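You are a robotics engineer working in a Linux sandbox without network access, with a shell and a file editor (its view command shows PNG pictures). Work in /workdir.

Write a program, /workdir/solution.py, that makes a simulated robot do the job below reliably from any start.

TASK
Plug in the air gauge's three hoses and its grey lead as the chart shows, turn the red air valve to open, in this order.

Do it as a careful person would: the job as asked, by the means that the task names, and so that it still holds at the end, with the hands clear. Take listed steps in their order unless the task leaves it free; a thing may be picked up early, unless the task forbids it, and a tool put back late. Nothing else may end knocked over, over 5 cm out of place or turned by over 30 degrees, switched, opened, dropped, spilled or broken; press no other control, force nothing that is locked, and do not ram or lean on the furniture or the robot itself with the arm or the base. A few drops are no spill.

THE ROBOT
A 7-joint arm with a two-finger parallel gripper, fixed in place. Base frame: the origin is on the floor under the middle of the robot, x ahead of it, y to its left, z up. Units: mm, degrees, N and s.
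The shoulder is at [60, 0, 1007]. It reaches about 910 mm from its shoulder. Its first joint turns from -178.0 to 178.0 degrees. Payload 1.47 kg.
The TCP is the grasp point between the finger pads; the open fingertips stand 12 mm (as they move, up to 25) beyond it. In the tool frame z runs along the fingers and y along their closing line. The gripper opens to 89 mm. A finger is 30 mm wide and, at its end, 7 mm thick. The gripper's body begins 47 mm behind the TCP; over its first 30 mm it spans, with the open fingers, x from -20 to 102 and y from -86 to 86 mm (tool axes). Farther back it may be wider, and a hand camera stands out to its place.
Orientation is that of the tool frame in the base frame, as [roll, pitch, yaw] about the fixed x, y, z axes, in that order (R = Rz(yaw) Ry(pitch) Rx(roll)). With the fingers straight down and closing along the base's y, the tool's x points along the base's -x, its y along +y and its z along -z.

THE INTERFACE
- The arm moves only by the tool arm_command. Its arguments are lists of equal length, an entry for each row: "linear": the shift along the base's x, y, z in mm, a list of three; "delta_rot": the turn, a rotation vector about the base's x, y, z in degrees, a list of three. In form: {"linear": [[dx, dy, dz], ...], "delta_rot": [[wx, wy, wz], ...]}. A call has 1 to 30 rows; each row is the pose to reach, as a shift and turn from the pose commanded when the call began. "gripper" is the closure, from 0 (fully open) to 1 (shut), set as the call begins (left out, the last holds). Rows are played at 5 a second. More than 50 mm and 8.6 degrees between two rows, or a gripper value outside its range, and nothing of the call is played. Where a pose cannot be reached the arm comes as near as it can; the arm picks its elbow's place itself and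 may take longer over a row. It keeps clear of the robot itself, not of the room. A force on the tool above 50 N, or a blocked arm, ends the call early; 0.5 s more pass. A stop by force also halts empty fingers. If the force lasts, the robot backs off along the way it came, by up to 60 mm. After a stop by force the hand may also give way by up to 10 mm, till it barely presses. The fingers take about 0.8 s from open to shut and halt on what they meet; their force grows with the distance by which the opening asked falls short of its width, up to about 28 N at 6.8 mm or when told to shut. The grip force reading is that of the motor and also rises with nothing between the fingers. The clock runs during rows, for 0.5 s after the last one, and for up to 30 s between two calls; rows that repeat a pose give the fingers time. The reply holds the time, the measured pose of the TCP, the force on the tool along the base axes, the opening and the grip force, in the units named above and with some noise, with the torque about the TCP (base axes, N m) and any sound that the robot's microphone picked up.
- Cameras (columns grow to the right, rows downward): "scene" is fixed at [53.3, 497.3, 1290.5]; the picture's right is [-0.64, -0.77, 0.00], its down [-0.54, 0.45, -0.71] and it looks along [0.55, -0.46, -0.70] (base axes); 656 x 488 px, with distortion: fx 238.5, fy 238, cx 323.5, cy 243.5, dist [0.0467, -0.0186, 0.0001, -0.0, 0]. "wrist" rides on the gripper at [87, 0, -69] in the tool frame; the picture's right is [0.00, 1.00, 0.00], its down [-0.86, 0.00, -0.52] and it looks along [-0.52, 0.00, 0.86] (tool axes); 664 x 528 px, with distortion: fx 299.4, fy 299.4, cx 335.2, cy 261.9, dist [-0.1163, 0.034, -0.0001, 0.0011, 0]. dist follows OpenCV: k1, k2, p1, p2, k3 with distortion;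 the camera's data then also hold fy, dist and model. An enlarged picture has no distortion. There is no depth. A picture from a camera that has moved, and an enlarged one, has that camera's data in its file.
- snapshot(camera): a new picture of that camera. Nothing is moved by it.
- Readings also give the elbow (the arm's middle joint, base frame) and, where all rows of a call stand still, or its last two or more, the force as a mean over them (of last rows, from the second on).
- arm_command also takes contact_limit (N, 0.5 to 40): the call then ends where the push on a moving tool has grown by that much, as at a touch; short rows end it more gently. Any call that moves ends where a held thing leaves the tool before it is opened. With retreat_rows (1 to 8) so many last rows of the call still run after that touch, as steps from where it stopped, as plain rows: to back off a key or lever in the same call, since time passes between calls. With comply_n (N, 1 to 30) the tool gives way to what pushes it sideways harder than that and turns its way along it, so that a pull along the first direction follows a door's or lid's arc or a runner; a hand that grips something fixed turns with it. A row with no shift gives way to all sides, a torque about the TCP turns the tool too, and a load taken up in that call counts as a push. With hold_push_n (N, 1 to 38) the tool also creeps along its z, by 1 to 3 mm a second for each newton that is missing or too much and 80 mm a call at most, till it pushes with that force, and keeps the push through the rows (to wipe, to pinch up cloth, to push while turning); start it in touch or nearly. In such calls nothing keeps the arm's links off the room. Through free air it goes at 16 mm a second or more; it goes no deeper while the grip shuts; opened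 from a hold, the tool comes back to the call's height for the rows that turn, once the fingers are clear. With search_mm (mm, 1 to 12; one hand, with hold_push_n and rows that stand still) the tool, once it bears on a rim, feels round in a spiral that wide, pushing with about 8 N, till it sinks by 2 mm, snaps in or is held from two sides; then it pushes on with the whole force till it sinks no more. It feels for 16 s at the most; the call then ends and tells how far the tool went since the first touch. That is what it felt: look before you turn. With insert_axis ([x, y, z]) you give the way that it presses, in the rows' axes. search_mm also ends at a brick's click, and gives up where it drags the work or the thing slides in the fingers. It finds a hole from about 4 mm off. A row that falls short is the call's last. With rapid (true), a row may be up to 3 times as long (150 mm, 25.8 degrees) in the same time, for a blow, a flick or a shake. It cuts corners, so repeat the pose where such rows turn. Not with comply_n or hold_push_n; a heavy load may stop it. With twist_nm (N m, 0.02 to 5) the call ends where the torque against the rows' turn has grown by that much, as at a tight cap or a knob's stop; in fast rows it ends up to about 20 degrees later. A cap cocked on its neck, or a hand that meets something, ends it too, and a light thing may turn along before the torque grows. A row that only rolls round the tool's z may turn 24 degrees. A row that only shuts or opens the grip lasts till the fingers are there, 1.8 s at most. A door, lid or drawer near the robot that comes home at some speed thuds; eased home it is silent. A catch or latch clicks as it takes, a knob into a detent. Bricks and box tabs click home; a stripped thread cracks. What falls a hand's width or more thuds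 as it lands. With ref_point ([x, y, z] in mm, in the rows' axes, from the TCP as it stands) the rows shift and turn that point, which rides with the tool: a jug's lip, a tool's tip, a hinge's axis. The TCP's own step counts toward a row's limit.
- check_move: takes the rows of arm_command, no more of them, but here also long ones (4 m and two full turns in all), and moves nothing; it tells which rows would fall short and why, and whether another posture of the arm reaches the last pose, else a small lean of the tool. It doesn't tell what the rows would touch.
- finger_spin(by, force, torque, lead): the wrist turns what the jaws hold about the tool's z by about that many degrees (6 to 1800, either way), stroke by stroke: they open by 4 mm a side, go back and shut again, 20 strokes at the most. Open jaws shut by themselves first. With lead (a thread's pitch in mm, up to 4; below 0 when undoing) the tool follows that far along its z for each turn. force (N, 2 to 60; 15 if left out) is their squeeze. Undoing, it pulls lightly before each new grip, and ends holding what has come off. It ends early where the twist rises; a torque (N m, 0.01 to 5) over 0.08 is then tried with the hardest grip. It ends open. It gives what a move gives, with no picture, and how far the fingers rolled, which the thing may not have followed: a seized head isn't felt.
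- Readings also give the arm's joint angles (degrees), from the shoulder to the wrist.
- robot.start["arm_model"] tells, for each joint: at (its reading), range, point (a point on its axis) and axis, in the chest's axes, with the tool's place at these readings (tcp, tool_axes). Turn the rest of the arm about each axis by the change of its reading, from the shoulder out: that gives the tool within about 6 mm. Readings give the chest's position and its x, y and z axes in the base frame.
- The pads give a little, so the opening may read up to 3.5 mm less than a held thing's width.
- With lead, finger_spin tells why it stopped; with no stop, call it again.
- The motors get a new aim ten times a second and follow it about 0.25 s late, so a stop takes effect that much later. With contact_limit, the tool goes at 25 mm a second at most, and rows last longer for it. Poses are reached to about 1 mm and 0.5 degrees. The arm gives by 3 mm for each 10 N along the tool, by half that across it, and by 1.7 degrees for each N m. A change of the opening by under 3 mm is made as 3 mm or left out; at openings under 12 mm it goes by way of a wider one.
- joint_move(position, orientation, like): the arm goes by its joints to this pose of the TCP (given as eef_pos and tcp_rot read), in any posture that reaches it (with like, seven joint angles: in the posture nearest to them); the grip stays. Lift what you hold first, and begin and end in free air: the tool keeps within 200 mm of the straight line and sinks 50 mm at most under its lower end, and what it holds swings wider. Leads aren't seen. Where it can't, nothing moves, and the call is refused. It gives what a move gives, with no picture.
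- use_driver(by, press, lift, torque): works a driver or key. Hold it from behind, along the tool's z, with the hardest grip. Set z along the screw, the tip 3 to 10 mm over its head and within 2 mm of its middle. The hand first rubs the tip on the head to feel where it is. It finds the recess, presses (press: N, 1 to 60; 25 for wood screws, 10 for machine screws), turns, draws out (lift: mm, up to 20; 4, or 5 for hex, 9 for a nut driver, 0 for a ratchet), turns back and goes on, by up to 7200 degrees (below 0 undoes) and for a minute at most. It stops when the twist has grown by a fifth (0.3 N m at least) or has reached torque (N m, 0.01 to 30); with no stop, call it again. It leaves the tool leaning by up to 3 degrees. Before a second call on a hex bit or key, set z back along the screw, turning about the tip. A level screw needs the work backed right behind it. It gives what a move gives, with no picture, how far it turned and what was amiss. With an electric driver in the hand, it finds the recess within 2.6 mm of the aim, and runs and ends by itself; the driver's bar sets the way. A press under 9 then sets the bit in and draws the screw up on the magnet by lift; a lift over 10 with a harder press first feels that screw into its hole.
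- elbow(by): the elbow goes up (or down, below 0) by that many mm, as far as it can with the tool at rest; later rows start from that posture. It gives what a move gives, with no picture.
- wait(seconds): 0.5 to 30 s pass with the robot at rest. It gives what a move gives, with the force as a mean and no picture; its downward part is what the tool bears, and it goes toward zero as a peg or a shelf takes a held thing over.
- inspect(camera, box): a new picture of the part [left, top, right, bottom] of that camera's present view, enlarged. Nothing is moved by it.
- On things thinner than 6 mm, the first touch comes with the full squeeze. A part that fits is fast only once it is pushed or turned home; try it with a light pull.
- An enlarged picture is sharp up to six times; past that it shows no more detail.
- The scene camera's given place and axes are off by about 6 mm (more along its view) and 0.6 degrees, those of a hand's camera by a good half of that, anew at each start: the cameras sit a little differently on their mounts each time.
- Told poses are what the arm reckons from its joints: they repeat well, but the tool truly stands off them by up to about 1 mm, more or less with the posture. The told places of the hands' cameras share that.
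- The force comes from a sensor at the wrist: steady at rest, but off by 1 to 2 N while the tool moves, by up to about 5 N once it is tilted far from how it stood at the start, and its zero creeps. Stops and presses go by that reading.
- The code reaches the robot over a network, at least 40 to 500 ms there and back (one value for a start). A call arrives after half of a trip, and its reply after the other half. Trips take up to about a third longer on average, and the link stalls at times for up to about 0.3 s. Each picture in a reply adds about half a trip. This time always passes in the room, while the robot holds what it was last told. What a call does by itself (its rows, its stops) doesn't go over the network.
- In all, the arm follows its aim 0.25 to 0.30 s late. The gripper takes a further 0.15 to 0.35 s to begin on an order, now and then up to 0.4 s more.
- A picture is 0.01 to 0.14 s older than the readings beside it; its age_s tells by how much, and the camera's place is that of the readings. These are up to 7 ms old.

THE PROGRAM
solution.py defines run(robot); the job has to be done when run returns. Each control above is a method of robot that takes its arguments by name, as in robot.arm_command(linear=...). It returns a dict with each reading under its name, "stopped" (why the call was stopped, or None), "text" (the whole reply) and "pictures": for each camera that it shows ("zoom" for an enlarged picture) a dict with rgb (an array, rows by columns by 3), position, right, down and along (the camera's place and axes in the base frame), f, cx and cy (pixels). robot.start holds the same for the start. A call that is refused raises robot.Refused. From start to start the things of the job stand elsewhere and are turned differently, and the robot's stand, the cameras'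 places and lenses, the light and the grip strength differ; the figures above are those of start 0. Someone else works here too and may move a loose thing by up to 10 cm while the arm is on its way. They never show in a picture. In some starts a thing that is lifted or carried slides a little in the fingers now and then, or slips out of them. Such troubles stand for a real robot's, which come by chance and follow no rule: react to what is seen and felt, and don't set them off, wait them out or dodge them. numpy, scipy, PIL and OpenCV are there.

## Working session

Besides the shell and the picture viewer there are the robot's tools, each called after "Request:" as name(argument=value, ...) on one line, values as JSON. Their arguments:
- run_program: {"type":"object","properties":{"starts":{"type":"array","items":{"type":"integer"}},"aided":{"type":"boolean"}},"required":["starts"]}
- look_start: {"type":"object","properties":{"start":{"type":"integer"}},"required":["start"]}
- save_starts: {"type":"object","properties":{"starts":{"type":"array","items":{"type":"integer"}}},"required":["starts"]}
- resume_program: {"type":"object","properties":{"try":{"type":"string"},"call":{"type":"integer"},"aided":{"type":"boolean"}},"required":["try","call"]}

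Start 0 reads:
t: 0.0
eef_pos: [381.1, 0.2, 1134.8]
tcp_rot: [180.0, 0.1, -180.0]
wrist_force: [0.0, 0.0, 0.0]
torque: [0.0, 0.0, 0.0]
width: 88.7
grasp_force: 0.0
joint angles: [-79.6, -52.2, 42.0, 113.1, 33.7, 107.4, 140.6]
elbow: [57.0, 210.0, 1218.2]
chest position: [0.0, 0.0, 1007.1]
chest axes: [[1.0, 0.0, 0.0], [0.0, 1.0, 0.0], [0.0, 0.0, 1.0]]
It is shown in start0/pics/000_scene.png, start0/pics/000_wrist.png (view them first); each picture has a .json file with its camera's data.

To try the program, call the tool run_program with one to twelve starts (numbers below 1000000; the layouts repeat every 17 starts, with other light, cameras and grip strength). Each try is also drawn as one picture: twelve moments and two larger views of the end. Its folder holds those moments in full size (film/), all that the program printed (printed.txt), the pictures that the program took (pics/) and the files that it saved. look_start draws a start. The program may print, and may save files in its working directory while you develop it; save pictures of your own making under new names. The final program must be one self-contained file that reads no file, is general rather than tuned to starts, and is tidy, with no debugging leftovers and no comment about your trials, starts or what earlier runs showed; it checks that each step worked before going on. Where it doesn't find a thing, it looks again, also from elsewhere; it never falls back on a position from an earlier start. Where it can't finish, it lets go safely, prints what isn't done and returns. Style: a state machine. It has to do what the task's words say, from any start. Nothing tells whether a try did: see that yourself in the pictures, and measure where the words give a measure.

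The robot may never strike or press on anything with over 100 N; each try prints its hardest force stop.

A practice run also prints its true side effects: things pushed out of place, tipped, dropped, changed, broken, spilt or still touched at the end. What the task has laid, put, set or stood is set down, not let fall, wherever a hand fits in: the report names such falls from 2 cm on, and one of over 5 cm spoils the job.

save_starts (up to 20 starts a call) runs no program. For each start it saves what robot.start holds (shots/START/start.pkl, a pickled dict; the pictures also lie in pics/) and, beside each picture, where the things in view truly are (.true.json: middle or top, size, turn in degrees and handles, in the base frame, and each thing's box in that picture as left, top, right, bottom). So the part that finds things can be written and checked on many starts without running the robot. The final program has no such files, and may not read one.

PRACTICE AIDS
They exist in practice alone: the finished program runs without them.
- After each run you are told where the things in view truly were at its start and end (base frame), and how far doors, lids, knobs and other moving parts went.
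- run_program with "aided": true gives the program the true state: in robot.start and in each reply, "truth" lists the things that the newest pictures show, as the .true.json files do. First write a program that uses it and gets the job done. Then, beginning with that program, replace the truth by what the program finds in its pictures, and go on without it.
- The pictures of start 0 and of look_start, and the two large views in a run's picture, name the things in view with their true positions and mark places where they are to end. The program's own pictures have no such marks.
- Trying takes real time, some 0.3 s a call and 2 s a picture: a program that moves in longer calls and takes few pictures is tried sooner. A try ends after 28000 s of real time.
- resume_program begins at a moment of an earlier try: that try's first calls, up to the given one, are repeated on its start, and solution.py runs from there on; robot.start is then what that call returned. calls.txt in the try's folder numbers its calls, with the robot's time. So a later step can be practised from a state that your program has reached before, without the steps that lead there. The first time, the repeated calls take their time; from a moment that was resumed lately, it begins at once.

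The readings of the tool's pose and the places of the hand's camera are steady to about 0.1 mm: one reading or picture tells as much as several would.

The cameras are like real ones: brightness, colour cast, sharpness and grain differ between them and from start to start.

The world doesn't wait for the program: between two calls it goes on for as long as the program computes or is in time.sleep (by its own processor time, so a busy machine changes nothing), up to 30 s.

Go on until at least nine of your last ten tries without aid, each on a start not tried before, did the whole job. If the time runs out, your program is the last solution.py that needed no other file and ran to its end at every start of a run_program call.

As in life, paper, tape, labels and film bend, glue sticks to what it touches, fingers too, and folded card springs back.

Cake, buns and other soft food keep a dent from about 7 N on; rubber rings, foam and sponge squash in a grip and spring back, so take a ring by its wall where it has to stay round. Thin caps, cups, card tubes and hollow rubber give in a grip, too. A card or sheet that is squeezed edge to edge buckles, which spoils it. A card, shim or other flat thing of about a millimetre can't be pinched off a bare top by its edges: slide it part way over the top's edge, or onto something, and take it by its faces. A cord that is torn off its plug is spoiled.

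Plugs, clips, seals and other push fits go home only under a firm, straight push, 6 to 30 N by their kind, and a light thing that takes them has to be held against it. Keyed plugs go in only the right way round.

```bash
cd /workdir; ls -laR . | head -50; cat start0/pics/*.json
```

```text
.:
total 16
drwxr-xr-x  4 agent agent 4096 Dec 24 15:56 .
drwxr-xr-x 22 root  root  4096 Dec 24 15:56 ..
drwxr-xr-x  2 agent agent 4096 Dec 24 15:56 pics
drwxr-xr-x  3 agent agent 4096 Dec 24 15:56 start0

./pics:
total 8
drwxr-xr-x 2 agent agent 4096 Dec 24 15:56 .
drwxr-xr-x 4 agent agent 4096 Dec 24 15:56 ..

./start0:
total 12
drwxr-xr-x 3 agent agent 4096 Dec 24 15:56 .
drwxr-xr-x 4 agent agent 4096 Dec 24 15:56 ..
drwxr-xr-x 2 agent agent 4096 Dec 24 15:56 pics

./start0/pics:
total 940
drwxr-xr-x 2 agent agent   4096 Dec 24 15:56 .
drwxr-xr-x 3 agent agent   4096 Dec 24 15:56 ..
-rw-r--r-- 1 agent agent    270 Jan  1  1970 000_scene.json
-rw-r--r-- 1 agent agent 380151 Jan  1  1970 000_scene.png
-rw-r--r-- 1 agent agent    269 Jan  1  1970 000_wrist.json
-rw-r--r-- 1 agent agent 562338 Jan  1  1970 000_wrist.png
{"position": [53.3, 497.3, 1290.5], "right": [-0.64, -0.7683, 0.0], "down": [-0.5377, 0.4479, -0.7143], "along": [0.5489, -0.4572, -0.6998], "f": 238.5, "cx": 323.5, "cy": 243.5, "fy": 238.0, "dist": [0.0467, -0.0186, 0.0001, -0.0, 0], "model": "radial", "age_s": 0.045}{"position": [293.0, 0.6, 1203.4], "right": [-0.0015, 1.0, 0.0008], "down": [0.8556, 0.0009, 0.5177], "along": [0.5177, 0.0015, -0.8556], "f": 299.4, "cx": 335.2, "cy": 261.9, "fy": 299.4, "dist": [-0.1163, 0.034, -0.0001, 0.0011, 0], "model": "radial", "age_s": 0.052}
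```

View /workdir/start0/pics/000_scene.png

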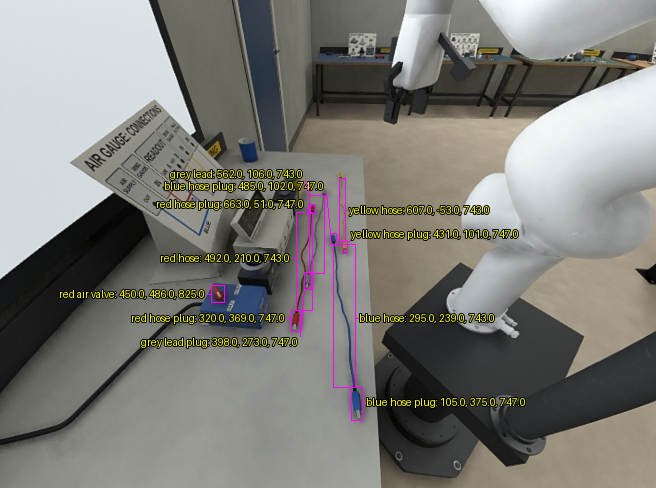

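View /workdir/start0/pics/000_wrist.png

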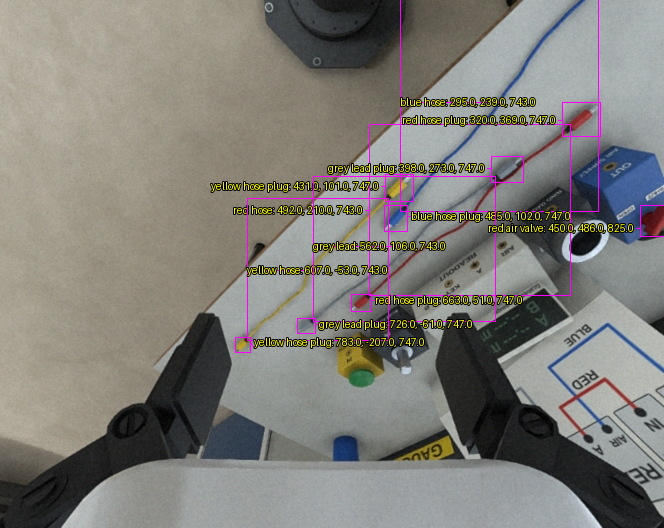

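Request:
save_starts(starts=[0,1,2,3,4,5,6,7,8,9,10,11,12,13,14,15,16])

```text
shots/0: start.pkl, pics/000_scene.true.json, pics/000_wrist.true.json
shots/1: start.pkl, pics/000_scene.true.json, pics/000_wrist.true.json
shots/2: start.pkl, pics/000_scene.true.json, pics/000_wrist.true.json
shots/3: start.pkl, pics/000_scene.true.json, pics/000_wrist.true.json
shots/4: start.pkl, pics/000_scene.true.json, pics/000_wrist.true.json
shots/5: start.pkl, pics/000_scene.true.json, pics/000_wrist.true.json
shots/6: start.pkl, pics/000_scene.true.json, pics/000_wrist.true.json
shots/7: start.pkl, pics/000_scene.true.json, pics/000_wrist.true.json
shots/8: start.pkl, pics/000_scene.true.json, pics/000_wrist.true.json
shots/9: start.pkl, pics/000_scene.true.json, pics/000_wrist.true.json
shots/10: start.pkl, pics/000_scene.true.json, pics/000_wrist.true.json
shots/11: start.pkl, pics/000_scene.true.json, pics/000_wrist.true.json
shots/12: start.pkl, pics/000_scene.true.json, pics/000_wrist.true.json
shots/13: start.pkl, pics/000_scene.true.json, pics/000_wrist.true.json
shots/14: start.pkl, pics/000_scene.true.json, pics/000_wrist.true.json
shots/15: start.pkl, pics/000_scene.true.json, pics/000_wrist.true.json
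shots/16: start.pkl, pics/000_scene.true.json, pics/000_wrist.true.json
```

```bash
cd /workdir; ls -R shots | head -40; nproc; free -g; python3 -c "import cv2,scipy,numpy,sys;print(cv2.__version__,scipy.__version__,numpy.__version__,sys.version)"; pip list 2>/dev/null
```

```text
shots:
0
1
10
11
12
13
14
15
16
2
3
4
5
6
7
8
9

shots/0:
pics
start.pkl

shots/0/pics:
000_scene.json
000_scene.png
000_scene.true.json
000_wrist.json
000_wrist.png
000_wrist.true.json

shots/1:
pics
start.pkl

shots/1/pics:
000_scene.json
000_scene.png
000_scene.true.json
000_wrist.json
2
               total        used        free      shared  buff/cache   available
Mem:               3           0           3           0           0           3
Swap:              0           0           0
4.12.0 1.16.1 2.3.5 3.13.15 (main, Aug  5 2026, 12:25:43) [GCC 15.3.0]
```

```bash
cd /workdir; python3 -c "
import json,pickle
for c in ['scene','wrist']:
    d=json.load(open(f'shots/0/pics/000_{c}.true.json'))
    print(c, type(d))
    for x in (d if isinstance(d,list) else d.items()): print(x)
s=pickle.load(open('shots/0/start.pkl','rb'))
for k,v in s.items():
    if k!='pictures': print(k,v)
for k,v in s['pictures'].items(): print(k,{a:(b.shape if a=='rgb' else b) for a,b in v.items()})
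"
python3 -c "
import cv2,numpy as np
for c in ['scene','wrist']:
  for g,ids in enumerate([range(0,6),range(6,12),range(12,17)]):
    ims=[cv2.imread(f'shots/{i}/pics/000_{c}.png') for i in ids]
    print([i.shape for i in ims])
    ims=[cv2.resize(i,(660,500)) for i in ims]
    while len(ims)<6: ims.append(ims[0]*0)
    cv2.imwrite(f'/tmp/m_{c}{g}.png',np.vstack([np.hstack(ims[:3]),np.hstack(ims[3:])]))
"
```

```text
scene <class 'dict'>
('time_s', 0.0)
('things', [{'name': 'blue hose', 'centre': [295.0, 239.0, 743.0], 'corners': [[124.0, 361.0, 747.0], [465.0, 116.0, 747.0], [465.0, 116.0, 747.0], [124.0, 361.0, 747.0]], 'top_z': 747.0, 'box': [333, 244, 355, 387]}, {'name': 'blue hose plug', 'centre': [105.0, 375.0, 747.0], 'size': [17.0, 14.0, 52.0], 'yaw': 54.0, 'tilt': 90, 'foot_top_z': [740.0, 754.0], 'box': [351, 387, 362, 420]}, {'name': 'blue hose plug', 'centre': [485.0, 102.0, 747.0], 'size': [17.0, 14.0, 52.0], 'yaw': 54.0, 'tilt': 90, 'foot_top_z': [740.0, 754.0], 'box': [330, 233, 336, 244]}, {'name': 'red hose', 'centre': [492.0, 210.0, 743.0], 'corners': [[338.0, 353.0, 747.0], [645.0, 67.0, 747.0], [645.0, 67.0, 747.0], [338.0, 353.0, 747.0]], 'top_z': 747.0, 'box': [296, 212, 312, 310]}, {'name': 'red hose plug', 'centre': [320.0, 369.0, 747.0], 'size': [17.0, 14.0, 52.0], 'yaw': 47.0, 'tilt': 90, 'foot_top_z': [740.0, 754.0], 'box': [291, 310, 300, 331]}, {'name': 'red hose plug', 'centre': [663.0, 51.0, 747.0], 'size': [17.0, 14.0, 52.0], 'yaw': 47.0, 'tilt': 90, 'foot_top_z': [740.0, 754.0], 'box': [310, 204, 315, 213]}, {'name': 'yellow hose', 'centre': [607.0, -53.0, 743.0], 'corners': [[449.0, 85.0, 747.0], [765.0, -191.0, 747.0], [765.0, -191.0, 747.0], [449.0, 85.0, 747.0]], 'top_z': 747.0, 'box': [339, 178, 345, 241]}, {'name': 'yellow hose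 plug', 'centre': [431.0, 101.0, 747.0], 'size': [17.0, 14.0, 52.0], 'yaw': 49.0, 'tilt': 90, 'foot_top_z': [740.0, 754.0], 'box': [342, 241, 347, 253]}, {'name': 'yellow hose plug', 'centre': [783.0, -207.0, 747.0], 'size': [17.0, 14.0, 52.0], 'yaw': 49.0, 'tilt': 90, 'foot_top_z': [740.0, 754.0]}, {'name': 'grey lead', 'centre': [562.0, 106.0, 743.0], 'corners': [[415.0, 256.0, 747.0], [709.0, -44.0, 747.0], [709.0, -44.0, 747.0], [415.0, 256.0, 747.0]], 'top_z': 747.0, 'box': [309, 195, 324, 273]}, {'name': 'grey lead plug', 'centre': [398.0, 273.0, 747.0], 'size': [17.0, 14.0, 52.0], 'yaw': 44.0, 'tilt': 90, 'foot_top_z': [740.0, 754.0], 'box': [304, 272, 311, 289]}, {'name': 'grey lead plug', 'centre': [726.0, -61.0, 747.0], 'size': [17.0, 14.0, 52.0], 'yaw': 44.0, 'tilt': 90, 'foot_top_z': [740.0, 754.0]}, {'name': 'red air valve', 'centre': [450.0, 486.0, 825.0], 'handles': [[451.0, 486.0, 829.0]], 'moves': 'turns', 'axis': [0.0, 0.0, 1.0], 'pivot': [451.0, 486.0, 813.0], 'now': 0.0, 'shut_open': [0.0, 90.0], 'box': [211, 285, 224, 302]}])
wrist <class 'dict'>
('time_s', 0.0)
('things', [{'name': 'blue hose', 'centre': [295.0, 239.0, 743.0], 'corners': [[124.0, 361.0, 747.0], [465.0, 116.0, 747.0], [465.0, 116.0, 747.0], [124.0, 361.0, 747.0]], 'top_z': 747.0, 'box': [400, -12, 598, 211]}, {'name': 'blue hose plug', 'centre': [105.0, 375.0, 747.0], 'size': [17.0, 14.0, 52.0], 'yaw': 54.0, 'tilt': 90, 'foot_top_z': [740.0, 754.0]}, {'name': 'blue hose plug', 'centre': [485.0, 102.0, 747.0], 'size': [17.0, 14.0, 52.0], 'yaw': 54.0, 'tilt': 90, 'foot_top_z': [740.0, 754.0], 'box': [384, 205, 407, 231]}, {'name': 'red hose', 'centre': [492.0, 210.0, 743.0], 'corners': [[338.0, 353.0, 747.0], [645.0, 67.0, 747.0], [645.0, 67.0, 747.0], [338.0, 353.0, 747.0]], 'top_z':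 747.0, 'box': [369, 124, 570, 295]}, {'name': 'red hose plug', 'centre': [320.0, 369.0, 747.0], 'size': [17.0, 14.0, 52.0], 'yaw': 47.0, 'tilt': 90, 'foot_top_z': [740.0, 754.0], 'box': [562, 102, 600, 136]}, {'name': 'red hose plug', 'centre': [663.0, 51.0, 747.0], 'size': [17.0, 14.0, 52.0], 'yaw': 47.0, 'tilt': 90, 'foot_top_z': [740.0, 754.0], 'box': [351, 294, 371, 311]}, {'name': 'yellow hose', 'centre': [607.0, -53.0, 743.0], 'corners': [[449.0, 85.0, 747.0], [765.0, -191.0, 747.0], [765.0, -191.0, 747.0], [449.0, 85.0, 747.0]], 'top_z': 747.0, 'box': [247, 198, 388, 340]}, {'name': 'yellow hose plug', 'centre': [431.0, 101.0, 747.0], 'size': [17.0, 14.0, 52.0], 'yaw': 49.0, 'tilt': 90, 'foot_top_z': [740.0, 754.0], 'box': [385, 174, 413, 201]}, {'name': 'yellow hose plug', 'centre': [783.0, -207.0, 747.0], 'size': [17.0, 14.0, 52.0], 'yaw': 49.0, 'tilt': 90, 'foot_top_z': [740.0, 754.0], 'box': [235, 337, 250, 352]}, {'name': 'grey lead', 'centre': [562.0, 106.0, 743.0], 'corners': [[415.0, 256.0, 747.0], [709.0, -44.0, 747.0], [709.0, -44.0, 747.0], [415.0, 256.0, 747.0]], 'top_z': 747.0, 'box': [313, 176, 495, 321]}, {'name': 'grey lead plug', 'centre': [398.0, 273.0, 747.0], 'size': [17.0, 14.0, 52.0], 'yaw': 44.0, 'tilt': 90, 'foot_top_z': [740.0, 754.0], 'box': [491, 156, 523, 182]}, {'name': 'grey lead plug', 'centre': [726.0, -61.0, 747.0], 'size': [17.0, 14.0, 52.0], 'yaw': 44.0, 'tilt': 90, 'foot_top_z': [740.0, 754.0], 'box': [297, 318, 315, 333]}, {'name': 'red air valve', 'centre': [450.0, 486.0, 825.0], 'handles': [[451.0, 486.0, 829.0]], 'moves': 'turns', 'axis': [0.0, 0.0, 1.0], 'pivot': [451.0, 486.0, 813.0], 'now': 0.0, 'shut_open': [0.0, 90.0], 'box': [640, 205, 674, 236]}])
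stopped None
text t: 0.0
eef_pos: [381.1, 0.2, 1134.8]
tcp_rot: [180.0, 0.1, -180.0]
wrist_force: [0.0, 0.0, 0.0]
torque: [0.0, 0.0, 0.0]
width: 88.7
grasp_force: 0.0
joint angles: [-79.6, -52.2, 42.0, 113.1, 33.7, 107.4, 140.6]
elbow: [57.0, 210.0, 1218.2]
chest position: [0.0, 0.0, 1007.1]
chest axes: [[1.0, 0.0, 0.0], [0.0, 1.0, 0.0], [0.0, 0.0, 1.0]]
t 0.0
eef_pos [381.1, 0.2, 1134.8]
tcp_rot [180.0, 0.1, -180.0]
wrist_force [0.0, 0.0, 0.0]
torque [0.0, 0.0, 0.0]
width 88.7
grasp_force 0.0
joint angles [-79.6, -52.2, 42.0, 113.1, 33.7, 107.4, 140.6]
elbow [57.0, 210.0, 1218.2]
chest position [0.0, 0.0, 1007.1]
chest axes [[1.0, 0.0, 0.0], [0.0, 1.0, 0.0], [0.0, 0.0, 1.0]]
arm_model {'at': [-79.6, -52.15, 42.02, 113.06, 33.72, 107.36, 140.58], 'range': [[-175.0, 175.0], [-116.0, 118.0], [-175.0, 175.0], [-3.0, 181.0], [-175.0, 175.0], [-95.0, 178.0], [-175.0, 175.0]], 'point': [[60.0, 0.0, 0.0], [60.0, 0.0, 0.0], [18.2, 227.6, 179.8], [57.1, 210.4, 210.6], [322.0, 48.4, 374.7], [322.0, 48.4, 374.7], [380.9, 0.2, 277.8]], 'axis': [[0.0, 0.0, 1.0], [0.9836, 0.1805, 0.0], [-0.1425, 0.7767, 0.6136], [0.6565, 0.5381, -0.5286], [0.7374, -0.6055, 0.2994], [0.6344, 0.773, 0.0012], [0.0016, 0.0003, -1.0]], 'slides': [False, False, False, False, False, False, False], 'tcp': [381.1, 0.3, 128.0], 'tool_axes': [[-1.0, -0.0009, -0.0016], [-0.0009, 1.0, 0.0003], [0.0016, 0.0003, -1.0]]}
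scene {'position': array([  53.3,  497.3, 1290.5]), 'right': array([-0.64  , -0.7683,  0.    ]), 'down': array([-0.5377,  0.4479, -0.7143]), 'along': array([ 0.5489, -0.4572, -0.6998]), 'f': 238.5, 'cx': 323.5, 'cy': 243.5, 'fy': 238.0, 'dist': array([ 0.0467, -0.0186,  0.0001, -0.    ,  0.    ]), 'model': 'radial', 'age_s': 0.045, 'rgb': (488, 656, 3)}
wrist {'position': array([2.9300e+02, 6.0000e-01, 1.2034e+03]), 'right': array([-1.5e-03,  1.0e+00,  8.0e-04]), 'down': array([0.8556, 0.0009, 0.5177]), 'along': array([ 0.5177,  0.0015, -0.8556]), 'f': 299.4, 'cx': 335.2, 'cy': 261.9, 'fy': 299.4, 'dist': array([-1.163e-01,  3.400e-02, -1.000e-04,  1.100e-03,  0.000e+00]), 'model': 'radial', 'age_s': 0.052, 'rgb': (528, 664, 3)}
[(488, 656, 3), (488, 656, 3), (488, 656, 3), (488, 656, 3), (488, 656, 3), (488, 656, 3)]
[(488, 656, 3), (488, 656, 3), (488, 656, 3), (488, 656, 3), (488, 656, 3), (488, 656, 3)]
[(488, 656, 3), (488, 656, 3), (488, 656, 3), (488, 656, 3), (488, 656, 3)]
[(528, 664, 3), (528, 664, 3), (528, 664, 3), (528, 664, 3), (528, 664, 3), (528, 664, 3)]
[(528, 664, 3), (528, 664, 3), (528, 664, 3), (528, 664, 3), (528, 664, 3), (528, 664, 3)]
[(528, 664, 3), (528, 664, 3), (528, 664, 3), (528, 664, 3), (528, 664, 3)]
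```

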